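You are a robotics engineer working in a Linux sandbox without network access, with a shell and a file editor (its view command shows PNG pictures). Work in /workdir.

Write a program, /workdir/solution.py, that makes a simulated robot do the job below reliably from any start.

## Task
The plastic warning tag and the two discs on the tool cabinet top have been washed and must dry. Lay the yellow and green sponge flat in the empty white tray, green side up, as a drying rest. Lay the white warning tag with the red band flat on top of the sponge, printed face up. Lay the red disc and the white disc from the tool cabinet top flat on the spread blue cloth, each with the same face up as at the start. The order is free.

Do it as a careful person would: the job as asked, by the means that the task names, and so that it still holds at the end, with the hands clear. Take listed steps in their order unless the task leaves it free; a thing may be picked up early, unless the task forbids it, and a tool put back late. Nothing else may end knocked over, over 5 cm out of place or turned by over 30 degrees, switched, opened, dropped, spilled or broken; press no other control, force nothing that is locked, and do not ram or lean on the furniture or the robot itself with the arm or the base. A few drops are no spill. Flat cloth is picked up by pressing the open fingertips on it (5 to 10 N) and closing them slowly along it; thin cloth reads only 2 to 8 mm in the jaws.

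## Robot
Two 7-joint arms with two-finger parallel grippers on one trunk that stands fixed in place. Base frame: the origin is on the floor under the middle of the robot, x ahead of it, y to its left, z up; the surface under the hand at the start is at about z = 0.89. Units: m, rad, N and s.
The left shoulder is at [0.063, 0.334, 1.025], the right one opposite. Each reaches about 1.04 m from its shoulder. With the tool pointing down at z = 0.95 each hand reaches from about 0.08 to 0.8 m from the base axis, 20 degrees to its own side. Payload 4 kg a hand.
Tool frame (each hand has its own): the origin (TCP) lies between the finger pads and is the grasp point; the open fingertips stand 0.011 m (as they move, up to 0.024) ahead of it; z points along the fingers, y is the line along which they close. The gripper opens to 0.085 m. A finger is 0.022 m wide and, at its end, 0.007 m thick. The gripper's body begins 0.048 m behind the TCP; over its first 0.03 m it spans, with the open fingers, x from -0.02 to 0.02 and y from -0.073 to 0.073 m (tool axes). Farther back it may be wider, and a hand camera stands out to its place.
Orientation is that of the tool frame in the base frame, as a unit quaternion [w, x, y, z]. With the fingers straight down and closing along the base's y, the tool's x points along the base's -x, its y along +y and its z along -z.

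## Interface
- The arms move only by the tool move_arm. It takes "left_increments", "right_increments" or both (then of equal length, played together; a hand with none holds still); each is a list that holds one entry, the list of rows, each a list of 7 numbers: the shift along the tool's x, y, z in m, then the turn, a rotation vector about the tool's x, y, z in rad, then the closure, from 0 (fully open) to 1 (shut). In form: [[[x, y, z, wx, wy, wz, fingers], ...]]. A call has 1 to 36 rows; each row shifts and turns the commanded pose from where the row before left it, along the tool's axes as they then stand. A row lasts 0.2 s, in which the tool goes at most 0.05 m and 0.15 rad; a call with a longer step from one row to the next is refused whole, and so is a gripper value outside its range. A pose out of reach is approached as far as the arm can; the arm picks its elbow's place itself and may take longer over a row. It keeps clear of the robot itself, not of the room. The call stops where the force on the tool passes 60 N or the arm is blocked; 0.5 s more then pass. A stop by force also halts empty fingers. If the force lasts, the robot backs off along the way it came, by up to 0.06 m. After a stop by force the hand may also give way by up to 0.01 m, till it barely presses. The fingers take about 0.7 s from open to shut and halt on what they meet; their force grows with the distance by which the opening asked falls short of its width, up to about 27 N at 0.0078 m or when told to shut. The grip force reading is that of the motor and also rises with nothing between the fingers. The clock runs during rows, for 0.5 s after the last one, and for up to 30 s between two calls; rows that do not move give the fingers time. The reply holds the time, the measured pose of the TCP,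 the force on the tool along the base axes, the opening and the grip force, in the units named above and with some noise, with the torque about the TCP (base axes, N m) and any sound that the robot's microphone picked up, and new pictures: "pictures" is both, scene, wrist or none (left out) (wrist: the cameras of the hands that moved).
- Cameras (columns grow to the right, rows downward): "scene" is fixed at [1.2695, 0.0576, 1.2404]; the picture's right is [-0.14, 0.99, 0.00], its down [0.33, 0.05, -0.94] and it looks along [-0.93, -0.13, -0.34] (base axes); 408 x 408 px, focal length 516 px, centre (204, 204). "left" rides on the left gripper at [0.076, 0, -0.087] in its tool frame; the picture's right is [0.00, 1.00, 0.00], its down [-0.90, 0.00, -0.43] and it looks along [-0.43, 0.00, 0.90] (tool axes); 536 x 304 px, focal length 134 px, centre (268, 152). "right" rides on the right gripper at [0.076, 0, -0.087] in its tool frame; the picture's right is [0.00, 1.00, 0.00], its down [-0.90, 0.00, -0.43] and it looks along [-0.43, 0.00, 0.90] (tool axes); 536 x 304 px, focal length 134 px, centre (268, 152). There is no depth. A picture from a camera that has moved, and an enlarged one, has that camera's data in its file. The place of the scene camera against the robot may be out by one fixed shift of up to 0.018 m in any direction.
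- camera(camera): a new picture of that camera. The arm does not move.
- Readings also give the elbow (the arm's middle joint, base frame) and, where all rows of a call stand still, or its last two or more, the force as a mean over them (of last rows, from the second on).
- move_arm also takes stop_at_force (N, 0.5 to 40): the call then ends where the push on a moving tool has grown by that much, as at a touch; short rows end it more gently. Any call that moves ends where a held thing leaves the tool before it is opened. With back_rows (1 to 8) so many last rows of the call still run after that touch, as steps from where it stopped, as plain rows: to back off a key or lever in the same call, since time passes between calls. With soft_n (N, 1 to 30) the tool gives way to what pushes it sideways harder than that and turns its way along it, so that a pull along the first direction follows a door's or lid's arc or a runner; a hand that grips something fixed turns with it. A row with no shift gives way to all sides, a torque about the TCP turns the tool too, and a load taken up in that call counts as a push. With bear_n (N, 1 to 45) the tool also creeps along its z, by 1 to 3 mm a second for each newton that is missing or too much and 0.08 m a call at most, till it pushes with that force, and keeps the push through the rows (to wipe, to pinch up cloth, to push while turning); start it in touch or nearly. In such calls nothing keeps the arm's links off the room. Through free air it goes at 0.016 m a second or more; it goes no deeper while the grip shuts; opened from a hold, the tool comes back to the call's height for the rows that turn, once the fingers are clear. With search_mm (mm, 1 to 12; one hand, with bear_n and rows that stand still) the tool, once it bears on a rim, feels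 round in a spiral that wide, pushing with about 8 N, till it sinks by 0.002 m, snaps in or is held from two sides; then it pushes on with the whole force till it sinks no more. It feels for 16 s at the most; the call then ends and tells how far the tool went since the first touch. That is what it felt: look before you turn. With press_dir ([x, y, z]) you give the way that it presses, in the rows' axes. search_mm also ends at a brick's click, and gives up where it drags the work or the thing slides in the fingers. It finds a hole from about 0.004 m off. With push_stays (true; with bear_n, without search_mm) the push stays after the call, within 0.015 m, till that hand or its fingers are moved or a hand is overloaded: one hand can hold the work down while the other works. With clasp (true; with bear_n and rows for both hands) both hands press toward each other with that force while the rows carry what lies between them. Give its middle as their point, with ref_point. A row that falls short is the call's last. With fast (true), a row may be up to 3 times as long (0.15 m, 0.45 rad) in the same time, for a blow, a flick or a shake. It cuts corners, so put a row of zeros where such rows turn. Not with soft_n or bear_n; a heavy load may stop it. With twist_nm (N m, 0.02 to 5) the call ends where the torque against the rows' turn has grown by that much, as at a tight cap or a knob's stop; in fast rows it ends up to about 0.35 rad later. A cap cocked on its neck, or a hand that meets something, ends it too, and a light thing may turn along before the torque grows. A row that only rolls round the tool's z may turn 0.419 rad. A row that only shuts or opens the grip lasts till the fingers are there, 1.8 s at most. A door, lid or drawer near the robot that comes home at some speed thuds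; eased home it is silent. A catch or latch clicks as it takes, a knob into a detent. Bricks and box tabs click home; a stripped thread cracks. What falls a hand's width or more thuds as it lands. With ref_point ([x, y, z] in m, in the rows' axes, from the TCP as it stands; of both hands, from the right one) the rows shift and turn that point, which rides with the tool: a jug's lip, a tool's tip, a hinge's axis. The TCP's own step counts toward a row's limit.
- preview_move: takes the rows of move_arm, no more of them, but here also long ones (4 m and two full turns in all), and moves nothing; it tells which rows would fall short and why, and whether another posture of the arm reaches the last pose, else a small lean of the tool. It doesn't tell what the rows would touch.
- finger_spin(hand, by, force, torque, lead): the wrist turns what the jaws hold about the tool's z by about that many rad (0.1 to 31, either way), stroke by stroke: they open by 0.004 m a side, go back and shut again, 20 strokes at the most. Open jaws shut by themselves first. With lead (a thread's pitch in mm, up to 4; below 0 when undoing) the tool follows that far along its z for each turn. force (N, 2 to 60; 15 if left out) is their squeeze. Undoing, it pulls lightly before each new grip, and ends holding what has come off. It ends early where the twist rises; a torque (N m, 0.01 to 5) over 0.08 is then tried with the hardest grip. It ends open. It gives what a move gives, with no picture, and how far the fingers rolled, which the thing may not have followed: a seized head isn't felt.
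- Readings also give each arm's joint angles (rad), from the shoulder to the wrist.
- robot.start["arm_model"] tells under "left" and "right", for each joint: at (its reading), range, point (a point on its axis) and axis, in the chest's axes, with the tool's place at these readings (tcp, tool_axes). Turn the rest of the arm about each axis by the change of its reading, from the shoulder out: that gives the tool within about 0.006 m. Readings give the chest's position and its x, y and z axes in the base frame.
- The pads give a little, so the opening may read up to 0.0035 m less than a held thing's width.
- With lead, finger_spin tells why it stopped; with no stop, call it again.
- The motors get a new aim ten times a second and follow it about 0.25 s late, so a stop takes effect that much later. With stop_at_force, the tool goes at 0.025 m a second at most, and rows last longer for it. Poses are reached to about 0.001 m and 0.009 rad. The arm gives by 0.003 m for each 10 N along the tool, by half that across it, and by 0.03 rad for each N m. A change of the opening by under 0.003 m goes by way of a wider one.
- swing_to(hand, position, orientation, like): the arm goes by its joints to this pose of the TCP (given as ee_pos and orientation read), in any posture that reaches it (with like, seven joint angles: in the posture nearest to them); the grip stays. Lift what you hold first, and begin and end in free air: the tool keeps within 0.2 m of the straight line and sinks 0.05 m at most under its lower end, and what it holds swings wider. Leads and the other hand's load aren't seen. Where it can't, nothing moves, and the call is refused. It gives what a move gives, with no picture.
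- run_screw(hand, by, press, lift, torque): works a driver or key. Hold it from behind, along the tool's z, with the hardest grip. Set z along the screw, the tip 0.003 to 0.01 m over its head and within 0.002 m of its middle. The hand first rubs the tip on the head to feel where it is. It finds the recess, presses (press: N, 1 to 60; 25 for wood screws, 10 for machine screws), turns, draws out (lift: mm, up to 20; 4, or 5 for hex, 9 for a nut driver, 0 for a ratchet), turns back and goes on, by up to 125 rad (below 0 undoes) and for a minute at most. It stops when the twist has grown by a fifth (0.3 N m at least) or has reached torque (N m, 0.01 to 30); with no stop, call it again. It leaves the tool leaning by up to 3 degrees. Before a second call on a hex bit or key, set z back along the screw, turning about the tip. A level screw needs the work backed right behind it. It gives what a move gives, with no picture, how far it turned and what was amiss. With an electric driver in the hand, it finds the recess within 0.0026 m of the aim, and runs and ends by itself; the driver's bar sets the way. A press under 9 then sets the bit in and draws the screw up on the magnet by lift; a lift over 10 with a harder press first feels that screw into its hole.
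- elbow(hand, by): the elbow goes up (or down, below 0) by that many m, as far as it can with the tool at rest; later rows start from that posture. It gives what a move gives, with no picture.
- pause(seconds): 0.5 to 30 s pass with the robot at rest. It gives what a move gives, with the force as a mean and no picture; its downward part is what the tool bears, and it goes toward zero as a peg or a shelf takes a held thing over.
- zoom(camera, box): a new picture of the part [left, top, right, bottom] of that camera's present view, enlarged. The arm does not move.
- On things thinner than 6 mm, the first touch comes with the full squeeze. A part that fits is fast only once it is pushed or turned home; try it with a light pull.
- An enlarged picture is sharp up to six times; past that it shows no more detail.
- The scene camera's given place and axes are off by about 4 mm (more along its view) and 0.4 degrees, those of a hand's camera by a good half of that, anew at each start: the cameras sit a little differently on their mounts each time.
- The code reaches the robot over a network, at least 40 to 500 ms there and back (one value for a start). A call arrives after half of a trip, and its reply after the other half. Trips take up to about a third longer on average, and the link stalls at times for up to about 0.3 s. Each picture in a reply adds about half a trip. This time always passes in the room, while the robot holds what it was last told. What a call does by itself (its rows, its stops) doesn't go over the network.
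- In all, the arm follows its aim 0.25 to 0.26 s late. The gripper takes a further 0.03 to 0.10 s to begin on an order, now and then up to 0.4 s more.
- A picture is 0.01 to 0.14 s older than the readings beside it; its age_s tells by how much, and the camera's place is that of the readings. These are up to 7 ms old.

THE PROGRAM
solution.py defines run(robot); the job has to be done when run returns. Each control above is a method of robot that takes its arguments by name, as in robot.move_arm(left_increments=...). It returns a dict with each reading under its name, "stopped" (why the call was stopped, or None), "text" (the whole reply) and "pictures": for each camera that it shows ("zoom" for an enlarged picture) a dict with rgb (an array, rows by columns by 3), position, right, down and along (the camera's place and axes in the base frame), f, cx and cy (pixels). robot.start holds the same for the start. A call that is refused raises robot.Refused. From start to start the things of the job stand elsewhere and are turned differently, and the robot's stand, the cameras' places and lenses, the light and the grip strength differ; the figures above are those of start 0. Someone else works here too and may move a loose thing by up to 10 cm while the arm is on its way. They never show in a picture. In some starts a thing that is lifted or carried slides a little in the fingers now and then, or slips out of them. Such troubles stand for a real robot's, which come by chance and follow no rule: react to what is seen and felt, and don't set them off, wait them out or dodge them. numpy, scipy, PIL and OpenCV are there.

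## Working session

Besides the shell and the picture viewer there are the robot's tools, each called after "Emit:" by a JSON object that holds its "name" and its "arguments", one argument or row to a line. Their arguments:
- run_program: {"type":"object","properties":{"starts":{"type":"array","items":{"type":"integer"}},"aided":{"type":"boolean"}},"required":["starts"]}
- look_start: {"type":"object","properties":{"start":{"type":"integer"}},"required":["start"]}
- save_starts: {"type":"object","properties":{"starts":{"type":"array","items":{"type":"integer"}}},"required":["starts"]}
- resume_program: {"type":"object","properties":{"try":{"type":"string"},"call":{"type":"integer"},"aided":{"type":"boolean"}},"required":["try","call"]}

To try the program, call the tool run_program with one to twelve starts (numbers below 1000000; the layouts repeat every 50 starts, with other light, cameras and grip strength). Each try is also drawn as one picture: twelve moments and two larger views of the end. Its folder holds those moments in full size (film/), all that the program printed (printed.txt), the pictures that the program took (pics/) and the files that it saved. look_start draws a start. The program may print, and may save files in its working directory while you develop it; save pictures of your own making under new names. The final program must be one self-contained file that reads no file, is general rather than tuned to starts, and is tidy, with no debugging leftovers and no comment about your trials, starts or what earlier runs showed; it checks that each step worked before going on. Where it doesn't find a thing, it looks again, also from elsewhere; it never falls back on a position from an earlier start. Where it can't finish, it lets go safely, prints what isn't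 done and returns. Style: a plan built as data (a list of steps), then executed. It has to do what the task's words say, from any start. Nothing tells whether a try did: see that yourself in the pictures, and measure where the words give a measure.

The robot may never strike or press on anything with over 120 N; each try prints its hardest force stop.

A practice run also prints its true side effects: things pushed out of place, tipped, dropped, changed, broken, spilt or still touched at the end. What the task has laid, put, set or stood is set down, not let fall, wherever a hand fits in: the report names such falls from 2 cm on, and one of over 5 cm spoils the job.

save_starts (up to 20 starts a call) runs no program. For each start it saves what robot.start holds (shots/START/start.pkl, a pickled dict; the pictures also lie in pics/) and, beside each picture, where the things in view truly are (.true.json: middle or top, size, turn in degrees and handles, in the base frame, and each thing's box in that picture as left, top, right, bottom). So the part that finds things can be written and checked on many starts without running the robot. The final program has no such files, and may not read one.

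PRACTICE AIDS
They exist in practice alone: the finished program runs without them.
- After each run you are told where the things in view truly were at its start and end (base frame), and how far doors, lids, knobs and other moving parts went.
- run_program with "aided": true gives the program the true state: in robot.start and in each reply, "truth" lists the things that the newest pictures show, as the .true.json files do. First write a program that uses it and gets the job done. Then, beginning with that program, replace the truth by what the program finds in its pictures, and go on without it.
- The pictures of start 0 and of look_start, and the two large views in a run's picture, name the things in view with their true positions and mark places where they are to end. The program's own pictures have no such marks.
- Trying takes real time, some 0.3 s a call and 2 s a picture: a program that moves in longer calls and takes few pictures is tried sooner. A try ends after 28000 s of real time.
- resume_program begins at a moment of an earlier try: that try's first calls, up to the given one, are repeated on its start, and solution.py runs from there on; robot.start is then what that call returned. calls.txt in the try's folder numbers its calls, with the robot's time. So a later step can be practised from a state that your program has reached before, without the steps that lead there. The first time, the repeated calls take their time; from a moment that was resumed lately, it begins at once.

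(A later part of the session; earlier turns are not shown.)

View /workdir/pics/a.png

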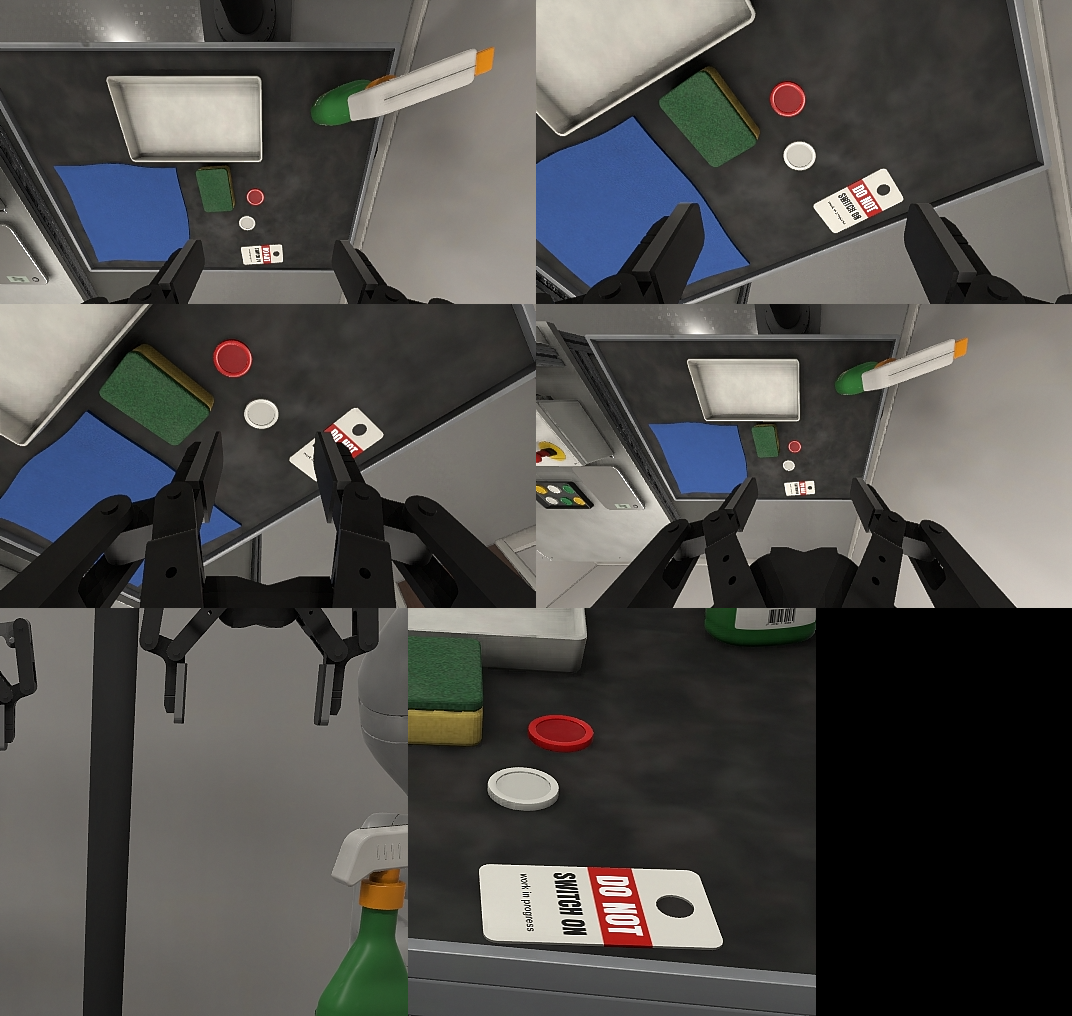

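View /workdir/pics/b.png

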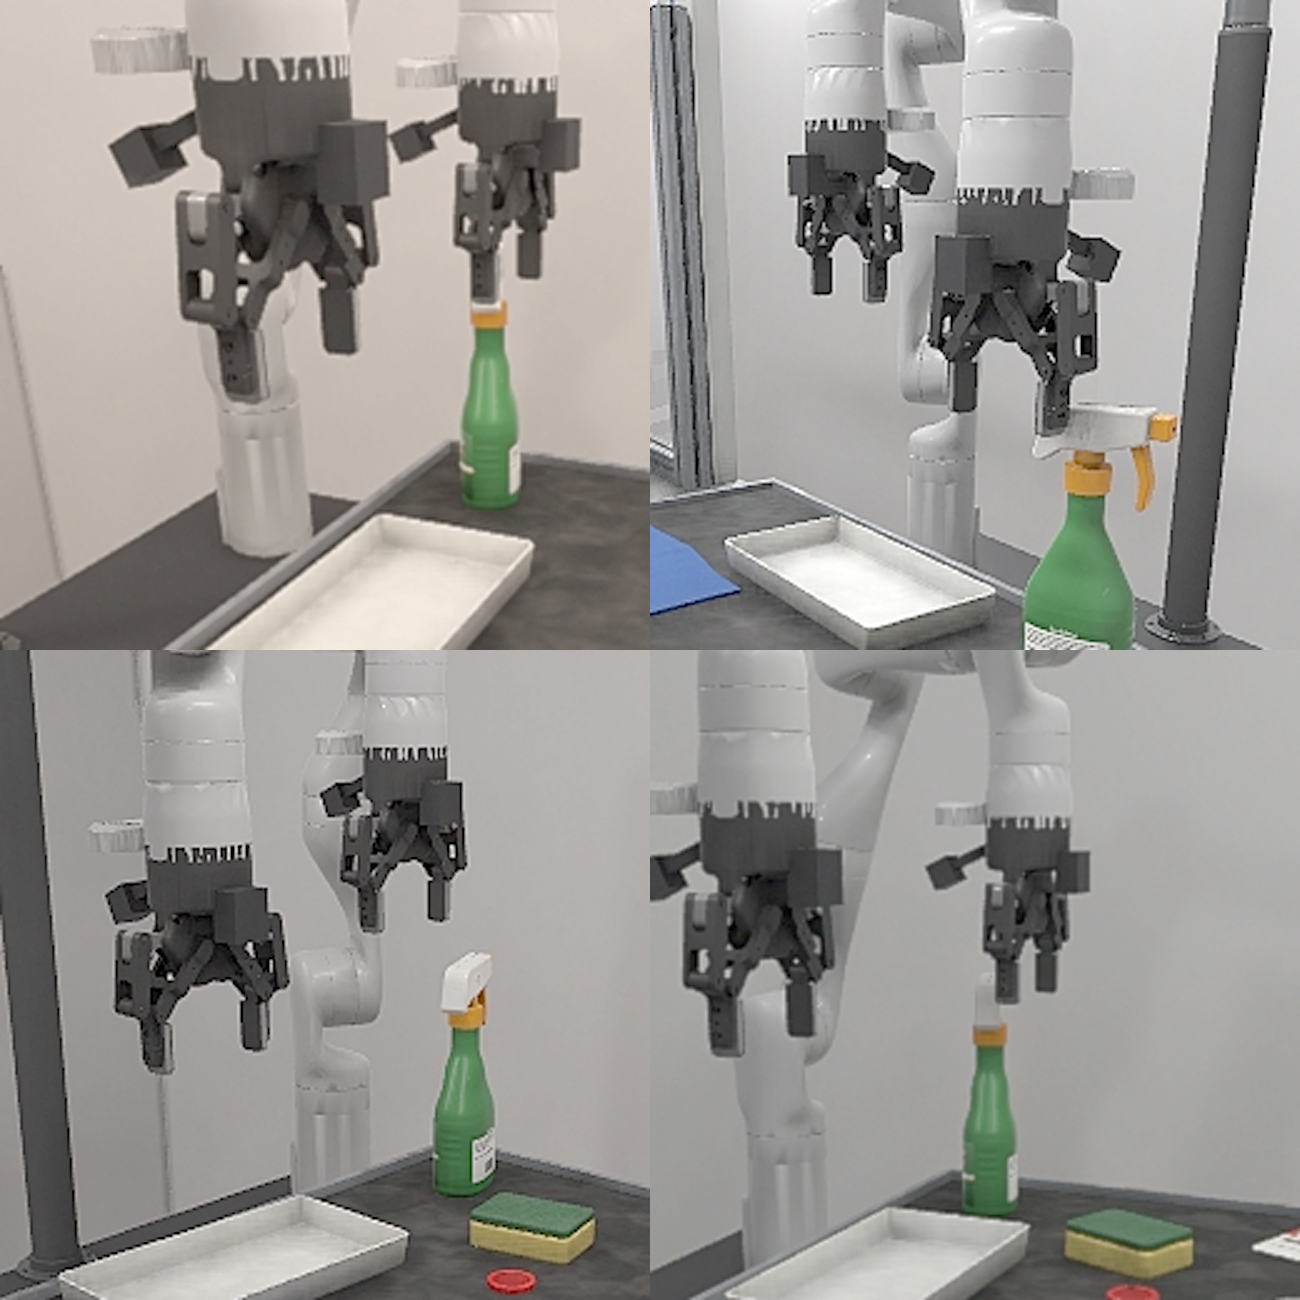

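```bash
cd /workdir; cat > dev/kin.py <<'EOF'
import numpy as np
from scipy.spatial.transform import Rotation as Rot
def axrot(a, t):
    K = np.array([[0, -a[2], a[1]], [a[2], 0, -a[0]], [-a[1], a[0], 0]])
    return np.eye(3) + np.sin(t) * K + (1 - np.cos(t)) * K @ K
class Arm:
    def __init__(s, start, h):
        m = start['arm_model'][h]; c = np.array(start['chest position']); C = np.array(start['chest axes']).T
        s.q0 = np.array(m['at']); s.lim = np.array(m['range'])
        s.pt = np.array(m['point']) @ C.T + c; s.ax = np.array(m['axis']) @ C.T; s.ax /= np.linalg.norm(s.ax, axis=1)[:, None]
        s.tcp = C @ np.array(m['tcp']) + c; s.R = C @ np.array(m['tool_axes']).T
    def fk(s, q):
        R = np.eye(3); t = np.zeros(3); P = []; A = []
        for i in range(7):
            p = R @ s.pt[i] + t; a = R @ s.ax[i]; P.append(p); A.append(a)
            Q = axrot(a, q[i] - s.q0[i]); R = Q @ R; t = Q @ (t - p) + p
        return R @ s.tcp + t, R @ s.R, np.array(P), np.array(A)
EOF
python3 -c "
import sys; sys.path.insert(0,'dev')
from kin import *
import pickle, json
np.set_printoptions(precision=4,suppress=True)
d=pickle.load(open('shots/0/start.pkl','rb'))
a=Arm(d,'left')
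for q in ([0.428, 0.616, 0.003, 0.475, -0.002, 2.051, 2.716],[0.112, 1.075, -1.77, 0.55, 1.466, 2.047, 3.067]):
    p,R,P,A=a.fk(q); print(p,Rot.from_matrix(R).as_quat(),P[3])
for h in ['left','right']:
    a=Arm(d,h); p,R,P,A=a.fk(np.zeros(7)); print(p,R,P,A,sep='\n')
for i in range(40):
    T={}
    for c in ['scene','left','right']:
        for t in json.load(open(f'shots/{i}/pics/000_{c}.true.json'))['things']: T[t['name']]=t
    s=f'{i:2d} '
    for n in ['sponge','warning tag','red disc','white disc','white stock tray']:
        c=np.array(T[n].get('centre',T[n].get('top')))[:2]
        s+=f'{n[:7]} L{np.linalg.norm(c-[0.06,0.33]):.2f} R{np.linalg.norm(c-[0.06,-0.33]):.2f} | '
    print(s)
"
```

```text
[0.5342 0.1127 1.2038] [ 0.0005  1.      0.     -0.0002] [0.2832 0.2342 1.3682]
[0.636  0.1118 1.0828] [ 0.3257  0.9452 -0.0043  0.0219] [0.4261 0.3021 1.2304]
[0.0598 0.3289 2.0694]
[[-1.     -0.0001 -0.0001]
 [ 0.0001 -1.     -0.    ]
 [-0.0001 -0.      1.    ]]
[[0.0598 0.3302 0.8964]
 [0.0599 0.3356 1.0248]
 [0.0598 0.3419 1.2352]
 [0.0598 0.3356 1.4455]
 [0.0598 0.3292 1.654 ]
 [0.0598 0.329  1.7599]
 [0.0598 0.3289 1.9274]]
[[ 0.      0.     -1.    ]
 [-0.      1.      0.    ]
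 [ 0.0001  0.      1.    ]
 [ 0.0001  1.      0.    ]
 [ 0.0001 -0.      1.    ]
 [ 0.0001  1.      0.0001]
 [-0.0001 -0.      1.    ]]
[ 0.0598 -0.3284  2.0694]
[[-1.      0.0002  0.    ]
 [-0.0002 -1.     -0.    ]
 [ 0.     -0.      1.    ]]
[[ 0.0598 -0.3298  0.8964]
 [ 0.0598 -0.3351  1.0248]
 [ 0.0598 -0.3416  1.2352]
 [ 0.0598 -0.3352  1.4456]
 [ 0.0598 -0.3288  1.654 ]
 [ 0.0598 -0.3286  1.7599]
 [ 0.0598 -0.3284  1.9274]]
[[ 0.      0.      1.    ]
 [-0.      1.      0.    ]
 [ 0.      0.     -1.    ]
 [-0.0001  1.      0.    ]
 [ 0.     -0.     -1.    ]
 [-0.0001  1.     -0.    ]
 [-0.      0.     -1.    ]]
 0 sponge L0.63 R0.63 | warning L0.76 R0.84 | red dis L0.61 R0.69 | white d L0.68 R0.74 | white s L0.54 R0.50 | 
 1 sponge L0.48 R0.57 | warning L0.66 R0.77 | red dis L0.64 R0.61 | white d L0.66 R0.70 | white s L0.59 R0.36 | 
 2 sponge L0.46 R0.72 | warning L0.56 R0.82 | red dis L0.60 R0.72 | white d L0.69 R0.77 | white s L0.51 R0.41 | 
 3 sponge L0.57 R0.66 | warning L0.61 R0.80 | red dis L0.64 R0.60 | white d L0.73 R0.73 | white s L0.50 R0.46 | 
 4 sponge L0.55 R0.75 | warning L0.67 R0.84 | red dis L0.59 R0.62 | white d L0.65 R0.71 | white s L0.47 R0.49 | 
 5 sponge L0.53 R0.78 | warning L0.67 R0.91 | red dis L0.68 R0.73 | white d L0.74 R0.80 | white s L0.47 R0.49 | 
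 6 sponge L0.58 R0.84 | warning L0.66 R0.78 | red dis L0.55 R0.62 | white d L0.70 R0.72 | white s L0.60 R0.37 | 
 7 sponge L0.56 R0.79 | warning L0.69 R0.84 | red dis L0.63 R0.54 | white d L0.67 R0.60 | white s L0.54 R0.41 | 
 8 sponge L0.46 R0.77 | warning L0.68 R0.77 | red dis L0.61 R0.66 | white d L0.79 R0.75 | white s L0.50 R0.46 | 
 9 sponge L0.52 R0.79 | warning L0.60 R0.77 | red dis L0.67 R0.62 | white d L0.76 R0.73 | white s L0.50 R0.46 | 
10 sponge L0.69 R0.85 | warning L0.69 R0.74 | red dis L0.65 R0.60 | white d L0.78 R0.69 | white s L0.64 R0.38 | 
11 sponge L0.51 R0.68 | warning L0.67 R0.74 | red dis L0.56 R0.60 | white d L0.76 R0.75 | white s L0.51 R0.42 | 
12 sponge L0.51 R0.70 | warning L0.66 R0.71 | red dis L0.57 R0.57 | white d L0.73 R0.70 | white s L0.48 R0.47 | 
13 sponge L0.54 R0.80 | warning L0.74 R0.71 | red dis L0.61 R0.63 | white d L0.71 R0.78 | white s L0.50 R0.46 | 
14 sponge L0.75 R0.80 | warning L0.69 R0.86 | red dis L0.65 R0.66 | white d L0.73 R0.71 | white s L0.54 R0.50 | 
15 sponge L0.57 R0.81 | warning L0.61 R0.69 | red dis L0.65 R0.61 | white d L0.74 R0.70 | white s L0.50 R0.46 | 
16 sponge L0.47 R0.67 | warning L0.71 R0.74 | red dis L0.61 R0.54 | white d L0.76 R0.71 | white s L0.52 R0.40 | 
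17 sponge L0.50 R0.66 | warning L0.62 R0.76 | red dis L0.61 R0.60 | white d L0.71 R0.77 | white s L0.49 R0.43 | 
18 sponge L0.68 R0.86 | warning L0.66 R0.75 | red dis L0.63 R0.57 | white d L0.74 R0.70 | white s L0.50 R0.46 | 
19 sponge L0.56 R0.64 | warning L0.65 R0.82 | red dis L0.64 R0.62 | white d L0.74 R0.74 | white s L0.54 R0.43 | 
20 sponge L0.49 R0.74 | warning L0.63 R0.83 | red dis L0.53 R0.68 | white d L0.71 R0.74 | white s L0.50 R0.46 | 
21 sponge L0.50 R0.82 | warning L0.61 R0.82 | red dis L0.63 R0.65 | white d L0.69 R0.75 | white s L0.47 R0.49 | 
22 sponge L0.65 R0.88 | warning L0.49 R0.79 | red dis L0.54 R0.68 | white d L0.70 R0.81 | white s L0.47 R0.49 | 
23 sponge L0.52 R0.75 | warning L0.72 R0.80 | red dis L0.64 R0.61 | white d L0.62 R0.72 | white s L0.57 R0.45 | 
24 sponge L0.50 R0.75 | warning L0.68 R0.78 | red dis L0.64 R0.61 | white d L0.77 R0.75 | white s L0.54 R0.50 | 
25 sponge L0.47 R0.79 | warning L0.68 R0.71 | red dis L0.53 R0.66 | white d L0.67 R0.78 | white s L0.44 R0.51 | 
26 sponge L0.63 R0.81 | warning L0.59 R0.65 | red dis L0.66 R0.73 | white d L0.73 R0.69 | white s L0.52 R0.41 | 
27 sponge L0.51 R0.79 | warning L0.67 R0.81 | red dis L0.62 R0.64 | white d L0.75 R0.72 | white s L0.50 R0.46 | 
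28 sponge L0.51 R0.67 | warning L0.65 R0.80 | red dis L0.61 R0.56 | white d L0.70 R0.68 | white s L0.61 R0.36 | 
29 sponge L0.73 R0.90 | warning L0.74 R0.81 | red dis L0.68 R0.60 | white d L0.78 R0.78 | white s L0.57 R0.47 | 
30 sponge L0.56 R0.81 | warning L0.67 R0.80 | red dis L0.61 R0.58 | white d L0.69 R0.73 | white s L0.50 R0.46 | 
31 sponge L0.67 R0.82 | warning L0.52 R0.66 | red dis L0.57 R0.60 | white d L0.77 R0.73 | white s L0.54 R0.43 | 
32 sponge L0.77 R0.58 | warning L0.70 R0.46 | red dis L0.66 R0.60 | white d L0.50 R0.52 | white s L0.79 R0.81 | 
33 sponge L0.52 R0.63 | warning L0.67 R0.78 | red dis L0.60 R0.61 | white d L0.79 R0.70 | white s L0.57 R0.39 | 
34 sponge L0.50 R0.74 | warning L0.56 R0.66 | red dis L0.60 R0.57 | white d L0.64 R0.72 | white s L0.50 R0.46 | 
35 sponge L0.50 R0.72 | warning L0.66 R0.82 | red dis L0.64 R0.62 | white d L0.72 R0.72 | white s L0.50 R0.46 | 
36 sponge L0.46 R0.69 | warning L0.64 R0.77 | red dis L0.59 R0.59 | white d L0.77 R0.71 | white s L0.54 R0.43 | 
37 sponge L0.55 R0.69 | warning L0.79 R0.71 | red dis L0.63 R0.64 | white d L0.70 R0.71 | white s L0.63 R0.43 | 
38 sponge L0.47 R0.70 | warning L0.59 R0.80 | red dis L0.65 R0.62 | white d L0.67 R0.77 | white s L0.50 R0.46 | 
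39 sponge L0.44 R0.75 | warning L0.65 R0.84 | red dis L0.56 R0.59 | white d L0.58 R0.71 | white s L0.47 R0.49 | 
```

```bash
cd /workdir; cat > dev/base.py <<'EOF'
import numpy as np, pickle, json
from scipy.spatial.transform import Rotation as Rot
np.set_printoptions(precision=4, suppress=True)
SH = {'left': np.array([0.06, 0.33, 1.025]), 'right': np.array([0.06, -0.33, 1.025])}
def ori(yaw, lean=(0, 0)):
    return Rot.from_rotvec([lean[1], -lean[0], 0]) * Rot.from_euler('z', yaw) * Rot.from_quat([0, 1, 0, 0])
def tip(w):
    return 0.011 + np.sqrt(0.0575**2 - (0.037 - (0.085 - w) / 2)**2) - 0.044
def cl(w): return float(np.clip(1 - w / 0.0853, 0, 1))
def az(h, p): return np.arctan2(p[1] - SH[h][1], p[0] - SH[h][0])
class H:
    def __init__(s, robot):
        s.r = robot; s.last = dict(robot.start); s.grip = {'left': 0., 'right': 0.}; s.truth = {}; s.note(robot.start)
    def note(s, rep):
        s.last.update({k: v for k, v in rep.items()})
        for x in rep.get('truth') or []: s.truth[x['name']] = x
        return rep
    def pose(s, h):
        q = s.last[h + '_orientation']
        return np.array(s.last[h + '_ee_pos']), Rot.from_quat([q[1], q[2], q[3], q[0]])
    def state(s, h):
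        p, R = s.pose(h); z = R.apply([0, 0, 1]); a = np.arccos(np.clip(-z[2], -1, 1)); n = np.hypot(z[0], z[1])
        lean = z[:2] / max(n, 1e-9) * a
        x = (Rot.from_rotvec([lean[1], -lean[0], 0]).inv() * R).apply([-1, 0, 0])
        return np.array([*p, s.unwrap(h, p, np.arctan2(x[1], x[0])), *lean])
    def unwrap(s, h, p, yaw): return az(h, p) + (yaw - az(h, p)) % (2 * np.pi)
    def rows(s, h, p1, yaw=None, lean=None, grip=None, step=0.04, n=None):
        a = s.state(h); b = a.copy(); b[:3] = p1
        if yaw is not None: b[3] = s.unwrap(h, p1, yaw)
        if lean is not None: b[4:] = lean
        if n is None: n = int(max(1, np.ceil(np.linalg.norm(b[:3] - a[:3]) / step), np.ceil(np.linalg.norm(b[3:] - a[3:]) / 0.13)))
        if grip is not None: s.grip[h] = grip
        S = np.linspace(a, b, n + 1); out = []
        for u, v in zip(S, S[1:]):
            Ru, Rv = ori(u[3], u[4:]), ori(v[3], v[4:])
            out.append([*map(float, Ru.inv().apply(v[:3] - u[:3])), *map(float, (Ru.inv() * Rv).as_rotvec()), float(s.grip[h])])
        return out
    def send(s, h, rows, tag='', **kw):
        rep = s.note(s.r.move_arm(**{h + '_increments': [rows]}, **kw))
        s.show(h, rep, tag); return rep
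    def show(s, h, rep, tag=''):
        extra = {k: v for k, v in rep.items() if k not in ('stopped', 'text', 't', 'truth', 'pictures') and not k.startswith(('left_', 'right_', 'chest')) and 'joints allow' not in k}
        print(f"{tag:8s} t={rep['t']:.1f}", h[0], s.state(h), 'F', rep.get(h + '_mean force', rep[h + '_force']), 'w', rep[h + '_opening'], 'g', rep[h + '_gripper_force'], 'q', rep[h + '_joint angles'], rep['stopped'] or '', extra or '')
    def go(s, h, p, yaw=None, lean=None, grip=None, step=0.04, tag='', n=None, **kw):
        rows = s.rows(h, p, yaw, lean, grip, step, n)
        while len(rows) > 36:
            s.send(h, rows[:36], tag); rows = rows[36:]
        return s.send(h, rows, tag, **kw)
    def still(s, h, n=3, grip=None, tag='still', **kw):
        if grip is not None: s.grip[h] = grip
        return s.send(h, [[0, 0, 0, 0, 0, 0, s.grip[h]]] * n, tag, **kw)
    def peek(s, p, half=40, cam='scene'):
        c = s.r.start['pictures']['scene']; d = np.array(p) - c['position']
        u = c['cx'] + c['f'] * d @ c['right'] / (d @ c['along']); v = c['cy'] + c['f'] * d @ c['down'] / (d @ c['along'])
        u = int(np.clip(u, half, 408 - half)); v = int(np.clip(v, half, 408 - half))
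        return s.note(s.r.zoom(camera='scene', box=[u - half, v - half, u + half, v + half]))
EOF
cat > solution.py <<'EOF'
exec(open('/workdir/dev/base.py').read())
def pinch(A, h, name, yaw, w, lean=np.zeros(2), shift=np.zeros(2), shut=0.012):
    c = np.array(A.truth[name]['centre']); c[:2] += shift
    zt = ori(yaw, lean).apply([0, 0, 1])
    at = lambda z, w: np.array([c[0], c[1], z]) - zt * tip(w)
    A.go(h, at(0.925, w), yaw, lean, grip=cl(w + 0.012), tag='hover', pictures='wrist')
    A.go(h, at(0.898, w + 0.012), yaw, lean, tag='low')
    A.go(h, at(0.885, w + 0.012), step=0.001, stop_at_force=3, tag='touch')
    A.still(h)
    A.send(h, [[0, 0, 0, 0, 0, 0, cl(x)] for x in np.linspace(w + 0.012, w - shut, 14)], tag='close', bear_n=3)
    A.grip[h] = cl(w - shut)
    A.still(h)
    A.peek(c, 50)
    p = A.pose(h)[0]
    A.go(h, p + [0, 0, 0.03], step=0.005, tag='lift', pictures='wrist')
    A.peek(c + [0, 0, 0.02], 50); print(A.truth[name])
    A.go(h, p + [-0.03, 0, 0.03], step=0.02, tag='carry')
    A.go(h, p + [-0.03, 0, 0.006], step=0.02, tag='down')
    A.go(h, p + [-0.03, 0, -0.01], step=0.001, stop_at_force=2, tag='set')
    A.still(h)
    A.peek(c, 50); print(A.truth[name])
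    A.still(h, grip=cl(w + 0.012), tag='open')
    A.go(h, A.pose(h)[0] + [0, 0, 0.05], tag='up', pictures='wrist'); print(A.truth[name])
def run(robot):
    A = H(robot); h = 'left'
    p, R = A.pose(h)
    A.go(h, [p[0], p[1], 1.17], tag='up')
    A.go(h, [0.56, 0.05, 1.13], tag='out')
    A.go(h, [0.6, 0.05, 1.02], tag='out', pictures='wrist')
    t = A.truth['warning tag']
    pinch(A, h, 'warning tag', np.radians(t['yaw'] + 90), 0.06)
    pinch(A, h, 'red disc', np.radians(150), 0.04)
    a = az(h, A.truth['white disc']['centre'])
    pinch(A, h, 'white disc', a + np.pi, 0.04, lean=np.radians(14) * np.array([np.cos(a), np.sin(a)]))
    t = A.truth['sponge']; c = np.array(t['centre']); k = np.array(t['corners']); e = k[2] - k[1]; yaw = np.arctan2(e[1], e[0])
    yaw = yaw if np.sin(yaw) > 0 else yaw + np.pi
    A.go(h, [0.56, 0.05, 0.98], yaw, (0, 0), grip=0, tag='via')
    A.go(h, [c[0], c[1], 0.96], yaw, (0, 0), grip=0, tag='hover', pictures='wrist')
    A.go(h, [c[0], c[1], 0.915], tag='low')
    for w in [0.066, 0.06, 0.056, 0.052, 0.048, 0.044]:
        A.still(h, grip=cl(w), tag=f'w{w}')
    A.peek(c, 50)
    A.go(h, [c[0], c[1], 0.96], step=0.01, tag='lift', pictures='wrist')
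    A.peek(c + [0, 0, 0.04], 50); print(A.truth['sponge'])
    A.go(h, [c[0], c[1], 0.905], step=0.002, stop_at_force=2, tag='set')
    A.still(h)
    A.still(h, grip=0)
    A.go(h, [c[0], c[1], 0.98], tag='up', pictures='wrist'); print(A.truth['sponge'])
EOF
```

```text
(no output)
```

Emit:
{"name": "run_program", "arguments": {
  "starts": [1],
  "aided": true
}}

```text
start 1: the program ran to its end; ended at 104 s after 67 calls; force stops 0; side effects: none; picture: runs/004_start1/film.png
truly, at the start (base frame, m): sponge middle [0.463, 0.068, 0.906]; white stock tray top [0.378, -0.171, 0.893], turned 86.0 degrees; warning tag middle [0.683, 0.122, 0.891], turned 26.0 degrees; red disc middle [0.588, -0.034, 0.892], turned -28.0 degrees; microfibre cloth middle [0.624, -0.268, 0.893]; white disc middle [0.653, 0.038, 0.892], turned -86.0 degrees; spray bottle trigger middle [0.369, 0.219, 1.07], turned to -0.0 degrees (shut 0.0, open 20.0); spray bottle middle [0.38, 0.19, 1.002], turned -70.0 degrees; stock tray middle [0.378, -0.171, 0.905], turned 86.0 degrees; top tool cabinet drawer middle [0.653, -0.08, 0.776], slid to 0.0 (shut 0.0, open 0.415)
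truly, at the end (base frame, m): sponge middle [0.509, 0.067, 0.906]; white stock tray top [0.378, -0.171, 0.893], turned 86.0 degrees; warning tag middle [0.687, 0.126, 0.891], turned 26.0 degrees; red disc middle [0.559, -0.03, 0.892], turned -28.0 degrees; microfibre cloth middle [0.624, -0.268, 0.893]; white disc middle [0.623, 0.04, 0.892], turned -86.0 degrees; spray bottle middle [0.38, 0.19, 1.002], turned -70.0 degrees; stock tray middle [0.378, -0.171, 0.905], turned 86.0 degrees; top tool cabinet drawer middle [0.653, -0.08, 0.776], slid to 0.0 (shut 0.0, open 0.415); second tool cabinet drawer middle [0.653, -0.08, 0.64], slid to 0.0 (shut 0.0, open 0.415)
truly, parts that move: spray bottle trigger turns from 0 (shut) to 20 (open) degrees: -0 at the start, -0 to -0 on the way, -0 at the end; top tool cabinet drawer slides from 0 (shut) to 415 (open) mm: 0 at the start, 0 to 0 on the way, 0 at the end; second tool cabinet drawer slides from 0 (shut) to 415 (open) mm: 0 at the start, 0 to 0 on the way, 0 at the end; third tool cabinet drawer slides from 0 (shut) to 415 (open) mm: 0 at the start, 0 to 0 on the way, 0 at the end
 g 10.5 q [0.328, 0.569, -0.4, 1.557, 0.246, 1.063, 1.086]  
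w0.06    t=89.8 l [ 0.4659  0.0632  0.9216  1.2626  0.0056 -0.0009] F [-1.79, 0.8, 18.42] w 0.0618 g 11.6 q [0.325, 0.567, -0.401, 1.555, 0.244, 1.065, 1.091]  
w0.056   t=91.2 l [ 0.4651  0.0626  0.9225  1.2698  0.0124 -0.0033] F [-1.82, 1.15, 19.54] w 0.0592 g 11.7 q [0.328, 0.562, -0.4, 1.562, 0.244, 1.056, 1.082]  
w0.052   t=92.7 l [ 0.4655  0.0624  0.9234  1.267   0.0096 -0.0029] F [-1.76, 0.73, 20.63] w 0.0544 g 12.2 q [0.328, 0.562, -0.4, 1.557, 0.244, 1.061, 1.084]  
w0.048   t=94.2 l [ 0.4666  0.0623  0.9244  1.2654  0.0096 -0.0029] F [-1.28, 0.41, 22.53] w 0.0508 g 12.2 q [0.326, 0.564, -0.401, 1.552, 0.244, 1.066, 1.089]  
w0.044   t=95.6 l [ 0.4664  0.0616  0.9255  1.2642  0.0096 -0.0029] F [-0.87, 0.44, 23.04] w 0.0465 g 12.2 q [0.328, 0.562, -0.401, 1.55, 0.244, 1.068, 1.087]  
lift     t=97.8 l [0.461  0.0726 0.9462 1.2642 0.0032 0.0024] F [0.4, 0.0, 0.4] w 0.044 g 0.0 q [0.305, 0.524, -0.412, 1.543, 0.229, 1.124, 1.112] stopped in row 4 (left hand): the held thing left the tool; the commanded pose is now the measured one {'stopped in row 4 (left hand)': 'the held thing left the tool; the commanded pose is now the measured one'}
{'name': 'sponge', 'centre': [0.503, 0.07, 0.906], 'corners': [[0.455, 0.047, 0.893], [0.544, 0.034, 0.893], [0.552, 0.093, 0.893], [0.464, 0.106, 0.907]], 'top_z': 0.922}
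set      t=99.8 l [0.4617 0.0716 0.9419 1.2642 0.0032 0.0024] F [-0.8, -0.2, 2.2] w 0.044 g 0.0 q [0.309, 0.529, -0.41, 1.546, 0.232, 1.112, 1.107] stopped in row 5 (left hand): the force on the tool changed by as much as was asked; the commanded pose now lies on the row's line, as far along as the tool got {'stopped in row 5 (left hand)': "the force on the tool changed by as much as was asked; the commanded pose now lies on the row's line, as far along as the tool got"}
still    t=101.1 l [0.4618 0.0715 0.9419 1.2642 0.0032 0.0024] F [-0.21, 0.27, 1.7] w 0.044 g 0.1 q [0.309, 0.529, -0.41, 1.546, 0.232, 1.112, 1.107]  
still    t=102.7 l [0.4617 0.0715 0.9417 1.2642 0.0048 0.0035] F [-0.08, 0.07, 0.18] w 0.0854 g 0.0 q [0.309, 0.529, -0.41, 1.548, 0.232, 1.11, 1.107]  
up       t=103.6 l [0.467  0.0682 0.9786 1.2642 0.0048 0.0035] F [0.1, 0.4, -1.0] w 0.0849 g 0.0 q [0.307, 0.506, -0.421, 1.457, 0.216, 1.22, 1.124]  
{'name': 'sponge', 'centre': [0.509, 0.067, 0.906], 'corners': [[0.461, 0.044, 0.893], [0.55, 0.031, 0.919], [0.558, 0.091, 0.893], [0.469, 0.103, 0.907]], 'top_z': 0.922}
```

```bash
cd /workdir; sed -e 's/ {.stopped in row.*//' runs/004_start1/printed.txt | cut -c1-260; cat > dev/mont.py <<'EOF'
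import sys, glob, cv2, numpy as np, os
def mont(files, out, cols=4, size=None):
    ims = [cv2.imread(f) for f in files]
    H = max(i.shape[0] for i in ims); W = max(i.shape[1] for i in ims)
    T = []
    for f, i in zip(files, ims):
        i = np.pad(i, ((0, H - i.shape[0]), (0, W - i.shape[1]), (0, 0)))
        if size: i = cv2.resize(i, None, fx=size, fy=size, interpolation=cv2.INTER_AREA)
        cv2.putText(i, os.path.basename(f)[:-4], (4, 14), 0, 0.5, (0, 255, 255), 1); T.append(i)
    while len(T) % cols: T.append(np.zeros_like(T[0]))
    cv2.imwrite(out, np.vstack([np.hstack(T[r:r + cols]) for r in range(0, len(T), cols)]))
if __name__ == '__main__':
    mont(sys.argv[4:], sys.argv[1], int(sys.argv[2]), float(sys.argv[3]))
EOF
python3 dev/mont.py pics/a.png 4 0.9 runs/004_start1/pics/*zoom.png; python3 dev/mont.py pics/b.png 3 0.9 runs/004_start1/pics/*left.png
```

```text
up       t=1.1 l [ 0.4364  0.1422  1.1686  0.002   0.002  -0.002 ] F [0.7, -0.3, -0.5] w 0.0851 g 0.0 q [0.056, 0.319, -0.627, 1.141, 0.187, 1.735, 2.515]  
out      t=2.6 l [ 0.5583  0.0493  1.1319  0.     -0.004   0.002 ] F [0.2, 0.2, -0.2] w 0.0851 g 0.0 q [0.368, 0.752, -0.546, 0.532, 0.386, 1.913, 2.489]  
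out      t=4.0 l [0.6014 0.0488 1.0214 0.     0.     0.    ] F [-0.5, -0.1, 1.1] w 0.0851 g 0.1 q [0.298, 0.833, -0.541, 0.752, 0.391, 1.63, 2.482]  
hover    t=8.0 l [ 0.6838  0.1238  0.9407  2.0288 -0.0055 -0.0013] F [0.5, -0.5, 0.1] w 0.0723 g 0.0 q [0.271, 0.967, -0.155, 0.658, 0.126, 1.527, 0.745]  
low      t=9.1 l [0.6815 0.1219 0.9139 2.0199 0.0072 0.0002] F [1.2, 0.9, -1.3] w 0.0723 g 0.0 q [0.271, 0.958, -0.155, 0.763, 0.133, 1.421, 0.744]  
touch    t=12.8 l [ 0.6843  0.122   0.9056  2.0199  0.0061 -0.0015] F [0.4, -0.1, 1.0] w 0.0723 g 0.2 q [0.269, 0.972, -0.155, 0.759, 0.133, 1.41, 0.745] stopped in row 14 (left hand): the force on the tool changed by as much as was asked; the commanded pose n
still    t=14.1 l [0.6844 0.122  0.9057 2.0199 0.0072 0.0002] F [-0.26, -0.13, 0.44] w 0.0723 g 0.7 q [0.271, 0.972, -0.155, 0.761, 0.133, 1.408, 0.744]  
close    t=19.1 l [ 0.6836  0.1219  0.9128  2.0172  0.0045 -0.0004] F [-0.89, -0.46, 3.92] w 0.0479 g 0.1 q [0.269, 0.969, -0.157, 0.745, 0.131, 1.429, 0.747]  
still    t=20.4 l [ 0.6837  0.1219  0.9128  2.0172  0.0045 -0.0004] F [-0.52, -0.36, 3.57] w 0.0479 g 0.0 q [0.269, 0.969, -0.157, 0.745, 0.131, 1.429, 0.747]  
lift     t=22.7 l [ 0.6843  0.1226  0.9416  2.0172  0.0051 -0.0032] F [0.1, 0.0, 0.8] w 0.0479 g 0.0 q [0.272, 0.958, -0.157, 0.674, 0.127, 1.51, 0.754]  
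{'name': 'warning tag', 'centre': [0.687, 0.125, 0.891], 'size': [0.06, 0.11, 0.002], 'yaw': 26.0, 'tilt': 0, 'foot_top_z': [0.89, 0.891]}
carry    t=24.0 l [ 0.6528  0.1213  0.9435  2.0172  0.0051 -0.0032] F [0.4, 0.3, 0.4] w 0.0479 g 0.1 q [0.272, 0.859, -0.166, 0.874, 0.127, 1.41, 0.723]  
down     t=25.1 l [ 0.6545  0.1228  0.9164  2.0172  0.0034 -0.0021] F [-0.2, 0.4, 0.2] w 0.0479 g 0.0 q [0.269, 0.88, -0.164, 0.92, 0.129, 1.347, 0.723]  
set      t=27.4 l [ 0.6538  0.1223  0.9125  2.0172  0.0045 -0.0004] F [-0.4, -0.3, 0.5] w 0.0479 g 0.1 q [0.269, 0.881, -0.164, 0.93, 0.129, 1.335, 0.721] stopped in row 8 (left hand): the force on the tool changed by as much as was asked; the commanded pose n
still    t=28.7 l [ 0.654   0.1222  0.9125  2.0172  0.0045 -0.0004] F [0.05, 0.18, 0.45] w 0.0479 g 0.7 q [0.269, 0.881, -0.164, 0.929, 0.129, 1.335, 0.721]  
{'name': 'warning tag', 'centre': [0.687, 0.126, 0.891], 'size': [0.06, 0.11, 0.002], 'yaw': 26.0, 'tilt': 0, 'foot_top_z': [0.89, 0.891]}
open     t=30.7 l [ 0.6534  0.1216  0.9128  2.0172  0.0045 -0.0004] F [0.01, -0.06, -0.09] w 0.0725 g 0.0 q [0.271, 0.88, -0.164, 0.932, 0.129, 1.333, 0.719]  
up       t=31.8 l [ 0.6543  0.1235  0.9636  2.0172  0.0051 -0.0032] F [-0.3, -0.9, 0.5] w 0.0725 g 0.0 q [0.271, 0.852, -0.166, 0.824, 0.126, 1.466, 0.731]  
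{'name': 'warning tag', 'centre': [0.687, 0.126, 0.891], 'size': [0.06, 0.11, 0.002], 'yaw': 26.0, 'tilt': 0, 'foot_top_z': [0.89, 0.891]}
hover    t=33.6 l [ 0.5882 -0.0404  0.944   2.624   0.0006  0.0102] F [-0.5, 0.5, -0.7] w 0.0523 g 0.1 q [0.6, 0.915, -0.037, 0.745, 0.037, 1.485, -0.108]  
low      t=34.7 l [ 0.5879 -0.0331  0.921   2.6196  0.0042 -0.0073] F [-0.1, 0.0, -1.1] w 0.0523 g 0.0 q [0.581, 0.901, -0.047, 0.852, 0.031, 1.384, -0.093]  
touch    t=38.1 l [ 0.5884 -0.0286  0.9106  2.6196  0.0028 -0.0049] F [-0.7, 0.9, 1.1] w 0.0523 g 0.8 q [0.576, 0.902, -0.045, 0.88, 0.033, 1.354, -0.089] stopped in row 14 (left hand): the force on the tool changed by as much as was asked; the commanded pose 
still    t=39.4 l [ 0.5885 -0.0288  0.9107  2.6196  0.0042 -0.0073] F [-0.03, 0.14, 0.71] w 0.0523 g 0.2 q [0.574, 0.902, -0.047, 0.881, 0.033, 1.353, -0.089]  
close    t=43.7 l [ 0.5888 -0.0291  0.9127  2.6158  0.0014 -0.0025] F [0.34, 0.84, 3.34] w 0.04 g 36.3 q [0.576, 0.906, -0.045, 0.866, 0.035, 1.37, -0.087]  
still    t=45.0 l [ 0.5888 -0.0291  0.9127  2.6158 -0.0005 -0.0019] F [0.21, -0.06, 2.54] w 0.04 g 36.8 q [0.576, 0.906, -0.045, 0.866, 0.035, 1.37, -0.087]  
lift     t=47.3 l [ 0.5876 -0.0298  0.9416  2.6158 -0.001  -0.0039] F [-1.5, -0.3, 0.0] w 0.04 g 36.6 q [0.578, 0.888, -0.047, 0.808, 0.033, 1.443, -0.087]  
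{'name': 'red disc', 'centre': [0.589, -0.031, 0.922], 'size': [0.04, 0.04, 0.005], 'yaw': -28.0, 'tilt': 0, 'foot_top_z': [0.919, 0.924]}
carry    t=48.7 l [ 0.5597 -0.0291  0.9432  2.6158 -0.001  -0.0039] F [-0.1, 0.6, -0.2] w 0.04 g 36.5 q [0.599, 0.817, -0.051, 0.949, 0.035, 1.375, -0.115]  
down     t=49.8 l [ 0.5573 -0.0271  0.9186  2.6158 -0.003  -0.0033] F [0.2, 1.0, -0.6] w 0.04 g 36.9 q [0.597, 0.826, -0.051, 1.012, 0.035, 1.304, -0.115]  
set      t=52.4 l [ 0.5578 -0.0293  0.9127  2.6158 -0.003  -0.0033] F [-0.3, 0.6, 0.1] w 0.04 g 36.7 q [0.599, 0.836, -0.051, 1.012, 0.037, 1.295, -0.119] stopped in row 9 (left hand): the force on the tool changed by as much as was asked; the commanded pose n
still    t=53.6 l [ 0.5581 -0.0293  0.9127  2.6158 -0.003  -0.0033] F [-0.14, 0.24, 0.32] w 0.04 g 36.5 q [0.599, 0.836, -0.051, 1.012, 0.035, 1.295, -0.119]  
{'name': 'red disc', 'centre': [0.559, -0.03, 0.893], 'size': [0.04, 0.04, 0.005], 'yaw': -28.0, 'tilt': 0, 'foot_top_z': [0.89, 0.895]}
open     t=55.4 l [ 0.5581 -0.0293  0.9127  2.6158 -0.003  -0.0033] F [0.03, 0.13, -0.1] w 0.052 g 0.0 q [0.599, 0.836, -0.051, 1.012, 0.035, 1.295, -0.119]  
up       t=56.5 l [ 0.556  -0.0307  0.9636  2.6158 -0.001  -0.0039] F [-0.1, 0.1, 0.3] w 0.052 g 0.1 q [0.604, 0.801, -0.052, 0.913, 0.033, 1.426, -0.119]  
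{'name': 'red disc', 'centre': [0.559, -0.03, 0.892], 'size': [0.04, 0.04, 0.005], 'yaw': -28.0, 'tilt': 0, 'foot_top_z': [0.89, 0.895]}
hover    t=57.9 l [ 0.647   0.0412  0.9446  2.6844  0.2172 -0.1102] F [0.5, 0.2, -0.4] w 0.052 g 0.0 q [0.431, 0.728, -0.044, 1.148, 0.03, 1.021, -0.014]  
low      t=58.9 l [ 0.6487  0.0391  0.9195  2.6839  0.2213 -0.1113] F [0.3, -0.3, 0.8] w 0.052 g 0.1 q [0.436, 0.754, -0.04, 1.183, 0.033, 0.958, -0.021]  
touch    t=61.6 l [ 0.6529  0.042   0.9125  2.6844  0.2215 -0.1092] F [0.2, -0.4, 0.5] w 0.052 g 0.2 q [0.428, 0.766, -0.042, 1.18, 0.033, 0.949, -0.014] stopped in row 10 (left hand): the force on the tool changed by as much as was asked; the commanded pose n
still    t=63.0 l [ 0.653   0.042   0.9126  2.6839  0.2213 -0.1113] F [-0.17, 0.12, 0.25] w 0.052 g 0.3 q [0.428, 0.766, -0.042, 1.18, 0.033, 0.948, -0.012]  
close    t=67.2 l [ 0.6532  0.0418  0.9146  2.682   0.2235 -0.11  ] F [-0.35, -0.5, 3.62] w 0.0401 g 36.7 q [0.428, 0.764, -0.042, 1.18, 0.035, 0.949, -0.012]  
still    t=68.5 l [ 0.6532  0.0418  0.9146  2.682   0.2235 -0.11  ] F [-0.33, 0.11, 3.85] w 0.0401 g 36.5 q [0.428, 0.764, -0.042, 1.18, 0.035, 0.949, -0.012]  
lift     t=70.8 l [ 0.6544  0.0428  0.9435  2.682   0.2235 -0.11  ] F [0.4, 0.1, 0.2] w 0.0401 g 36.6 q [0.426, 0.74, -0.044, 1.129, 0.033, 1.023, -0.007]  
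{'name': 'white disc', 'centre': [0.655, 0.042, 0.921], 'size': [0.04, 0.04, 0.005], 'yaw': -86.0, 'tilt': 0, 'foot_top_z': [0.919, 0.924]}
carry    t=72.2 l [ 0.6222  0.0418  0.944   2.682   0.2235 -0.11  ] F [-0.6, -0.2, 1.1] w 0.0401 g 36.6 q [0.45, 0.672, -0.042, 1.262, 0.04, 0.96, -0.04]  
down     t=73.3 l [ 0.6239  0.0408  0.9211  2.682   0.2235 -0.11  ] F [-0.6, -0.1, -0.5] w 0.0401 g 36.5 q [0.45, 0.696, -0.042, 1.288, 0.04, 0.908, -0.04]  
set      t=76.0 l [ 0.622   0.0409  0.9147  2.682   0.2216 -0.1095] F [0.0, 0.5, 0.1] w 0.0401 g 36.5 q [0.452, 0.702, -0.042, 1.304, 0.042, 0.89, -0.044] stopped in row 10 (left hand): the force on the tool changed by as much as was asked; the commanded pose 
still    t=77.3 l [ 0.6221  0.0408  0.9147  2.682   0.2216 -0.1095] F [-0.2, 0.02, 0.64] w 0.0401 g 36.5 q [0.452, 0.702, -0.042, 1.304, 0.042, 0.888, -0.044]  
{'name': 'white disc', 'centre': [0.623, 0.04, 0.893], 'size': [0.04, 0.04, 0.005], 'yaw': -86.0, 'tilt': 0, 'foot_top_z': [0.89, 0.895]}
open     t=79.1 l [ 0.6221  0.0408  0.9147  2.682   0.2216 -0.1095] F [-0.17, 0.22, -0.03] w 0.0521 g 0.0 q [0.452, 0.702, -0.042, 1.304, 0.042, 0.888, -0.044]  
up       t=80.2 l [ 0.6231  0.0424  0.9647  2.682   0.2216 -0.1095] F [-0.2, -0.3, -0.2] w 0.0521 g 0.0 q [0.447, 0.656, -0.045, 1.218, 0.038, 1.021, -0.035]  
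{'name': 'white disc', 'centre': [0.623, 0.04, 0.892], 'size': [0.04, 0.04, 0.005], 'yaw': -86.0, 'tilt': 0, 'foot_top_z': [0.89, 0.895]}
via      t=83.4 l [ 0.5601  0.0481  0.98    1.2642 -0.0024  0.0032] F [-0.4, -0.2, 0.4] w 0.085 g 0.1 q [0.337, 0.719, -0.377, 1.068, 0.251, 1.4, 1.206]  
hover    t=84.7 l [ 0.4604  0.0701  0.9627  1.2698  0.0068 -0.0025] F [-0.4, -0.1, -0.3] w 0.085 g 0.0 q [0.307, 0.503, -0.414, 1.518, 0.216, 1.159, 1.112]  
low      t=85.8 l [ 0.4647  0.0639  0.9172  1.267   0.0028 -0.0004] F [-0.7, 0.3, 10.4] w 0.0857 g 1.4 q [0.326, 0.571, -0.4, 1.566, 0.244, 1.052, 1.086]  
w0.066   t=87.7 l [ 0.465   0.0629  0.9205  1.2654  0.0056 -0.0009] F [-1.14, 1.13, 14.5] w 0.0681 g 10.5 q [0.328, 0.569, -0.4, 1.557, 0.246, 1.063, 1.086]  
w0.06    t=89.8 l [ 0.4659  0.0632  0.9216  1.2626  0.0056 -0.0009] F [-1.79, 0.8, 18.42] w 0.0618 g 11.6 q [0.325, 0.567, -0.401, 1.555, 0.244, 1.065, 1.091]  
w0.056   t=91.2 l [ 0.4651  0.0626  0.9225  1.2698  0.0124 -0.0033] F [-1.82, 1.15, 19.54] w 0.0592 g 11.7 q [0.328, 0.562, -0.4, 1.562, 0.244, 1.056, 1.082]  
w0.052   t=92.7 l [ 0.4655  0.0624  0.9234  1.267   0.0096 -0.0029] F [-1.76, 0.73, 20.63] w 0.0544 g 12.2 q [0.328, 0.562, -0.4, 1.557, 0.244, 1.061, 1.084]  
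w0.048   t=94.2 l [ 0.4666  0.0623  0.9244  1.2654  0.0096 -0.0029] F [-1.28, 0.41, 22.53] w 0.0508 g 12.2 q [0.326, 0.564, -0.401, 1.552, 0.244, 1.066, 1.089]  
w0.044   t=95.6 l [ 0.4664  0.0616  0.9255  1.2642  0.0096 -0.0029] F [-0.87, 0.44, 23.04] w 0.0465 g 12.2 q [0.328, 0.562, -0.401, 1.55, 0.244, 1.068, 1.087]  
lift     t=97.8 l [0.461  0.0726 0.9462 1.2642 0.0032 0.0024] F [0.4, 0.0, 0.4] w 0.044 g 0.0 q [0.305, 0.524, -0.412, 1.543, 0.229, 1.124, 1.112] stopped in row 4 (left hand): the held thing left the tool; the commanded pose is now the measured one
{'name': 'sponge', 'centre': [0.503, 0.07, 0.906], 'corners': [[0.455, 0.047, 0.893], [0.544, 0.034, 0.893], [0.552, 0.093, 0.893], [0.464, 0.106, 0.907]], 'top_z': 0.922}
set      t=99.8 l [0.4617 0.0716 0.9419 1.2642 0.0032 0.0024] F [-0.8, -0.2, 2.2] w 0.044 g 0.0 q [0.309, 0.529, -0.41, 1.546, 0.232, 1.112, 1.107] stopped in row 5 (left hand): the force on the tool changed by as much as was asked; the commanded pose now lies
still    t=101.1 l [0.4618 0.0715 0.9419 1.2642 0.0032 0.0024] F [-0.21, 0.27, 1.7] w 0.044 g 0.1 q [0.309, 0.529, -0.41, 1.546, 0.232, 1.112, 1.107]  
still    t=102.7 l [0.4617 0.0715 0.9417 1.2642 0.0048 0.0035] F [-0.08, 0.07, 0.18] w 0.0854 g 0.0 q [0.309, 0.529, -0.41, 1.548, 0.232, 1.11, 1.107]  
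up       t=103.6 l [0.467  0.0682 0.9786 1.2642 0.0048 0.0035] F [0.1, 0.4, -1.0] w 0.0849 g 0.0 q [0.307, 0.506, -0.421, 1.457, 0.216, 1.22, 1.124]  
{'name': 'sponge', 'centre': [0.509, 0.067, 0.906], 'corners': [[0.461, 0.044, 0.893], [0.55, 0.031, 0.919], [0.558, 0.091, 0.893], [0.469, 0.103, 0.907]], 'top_z': 0.922}
```

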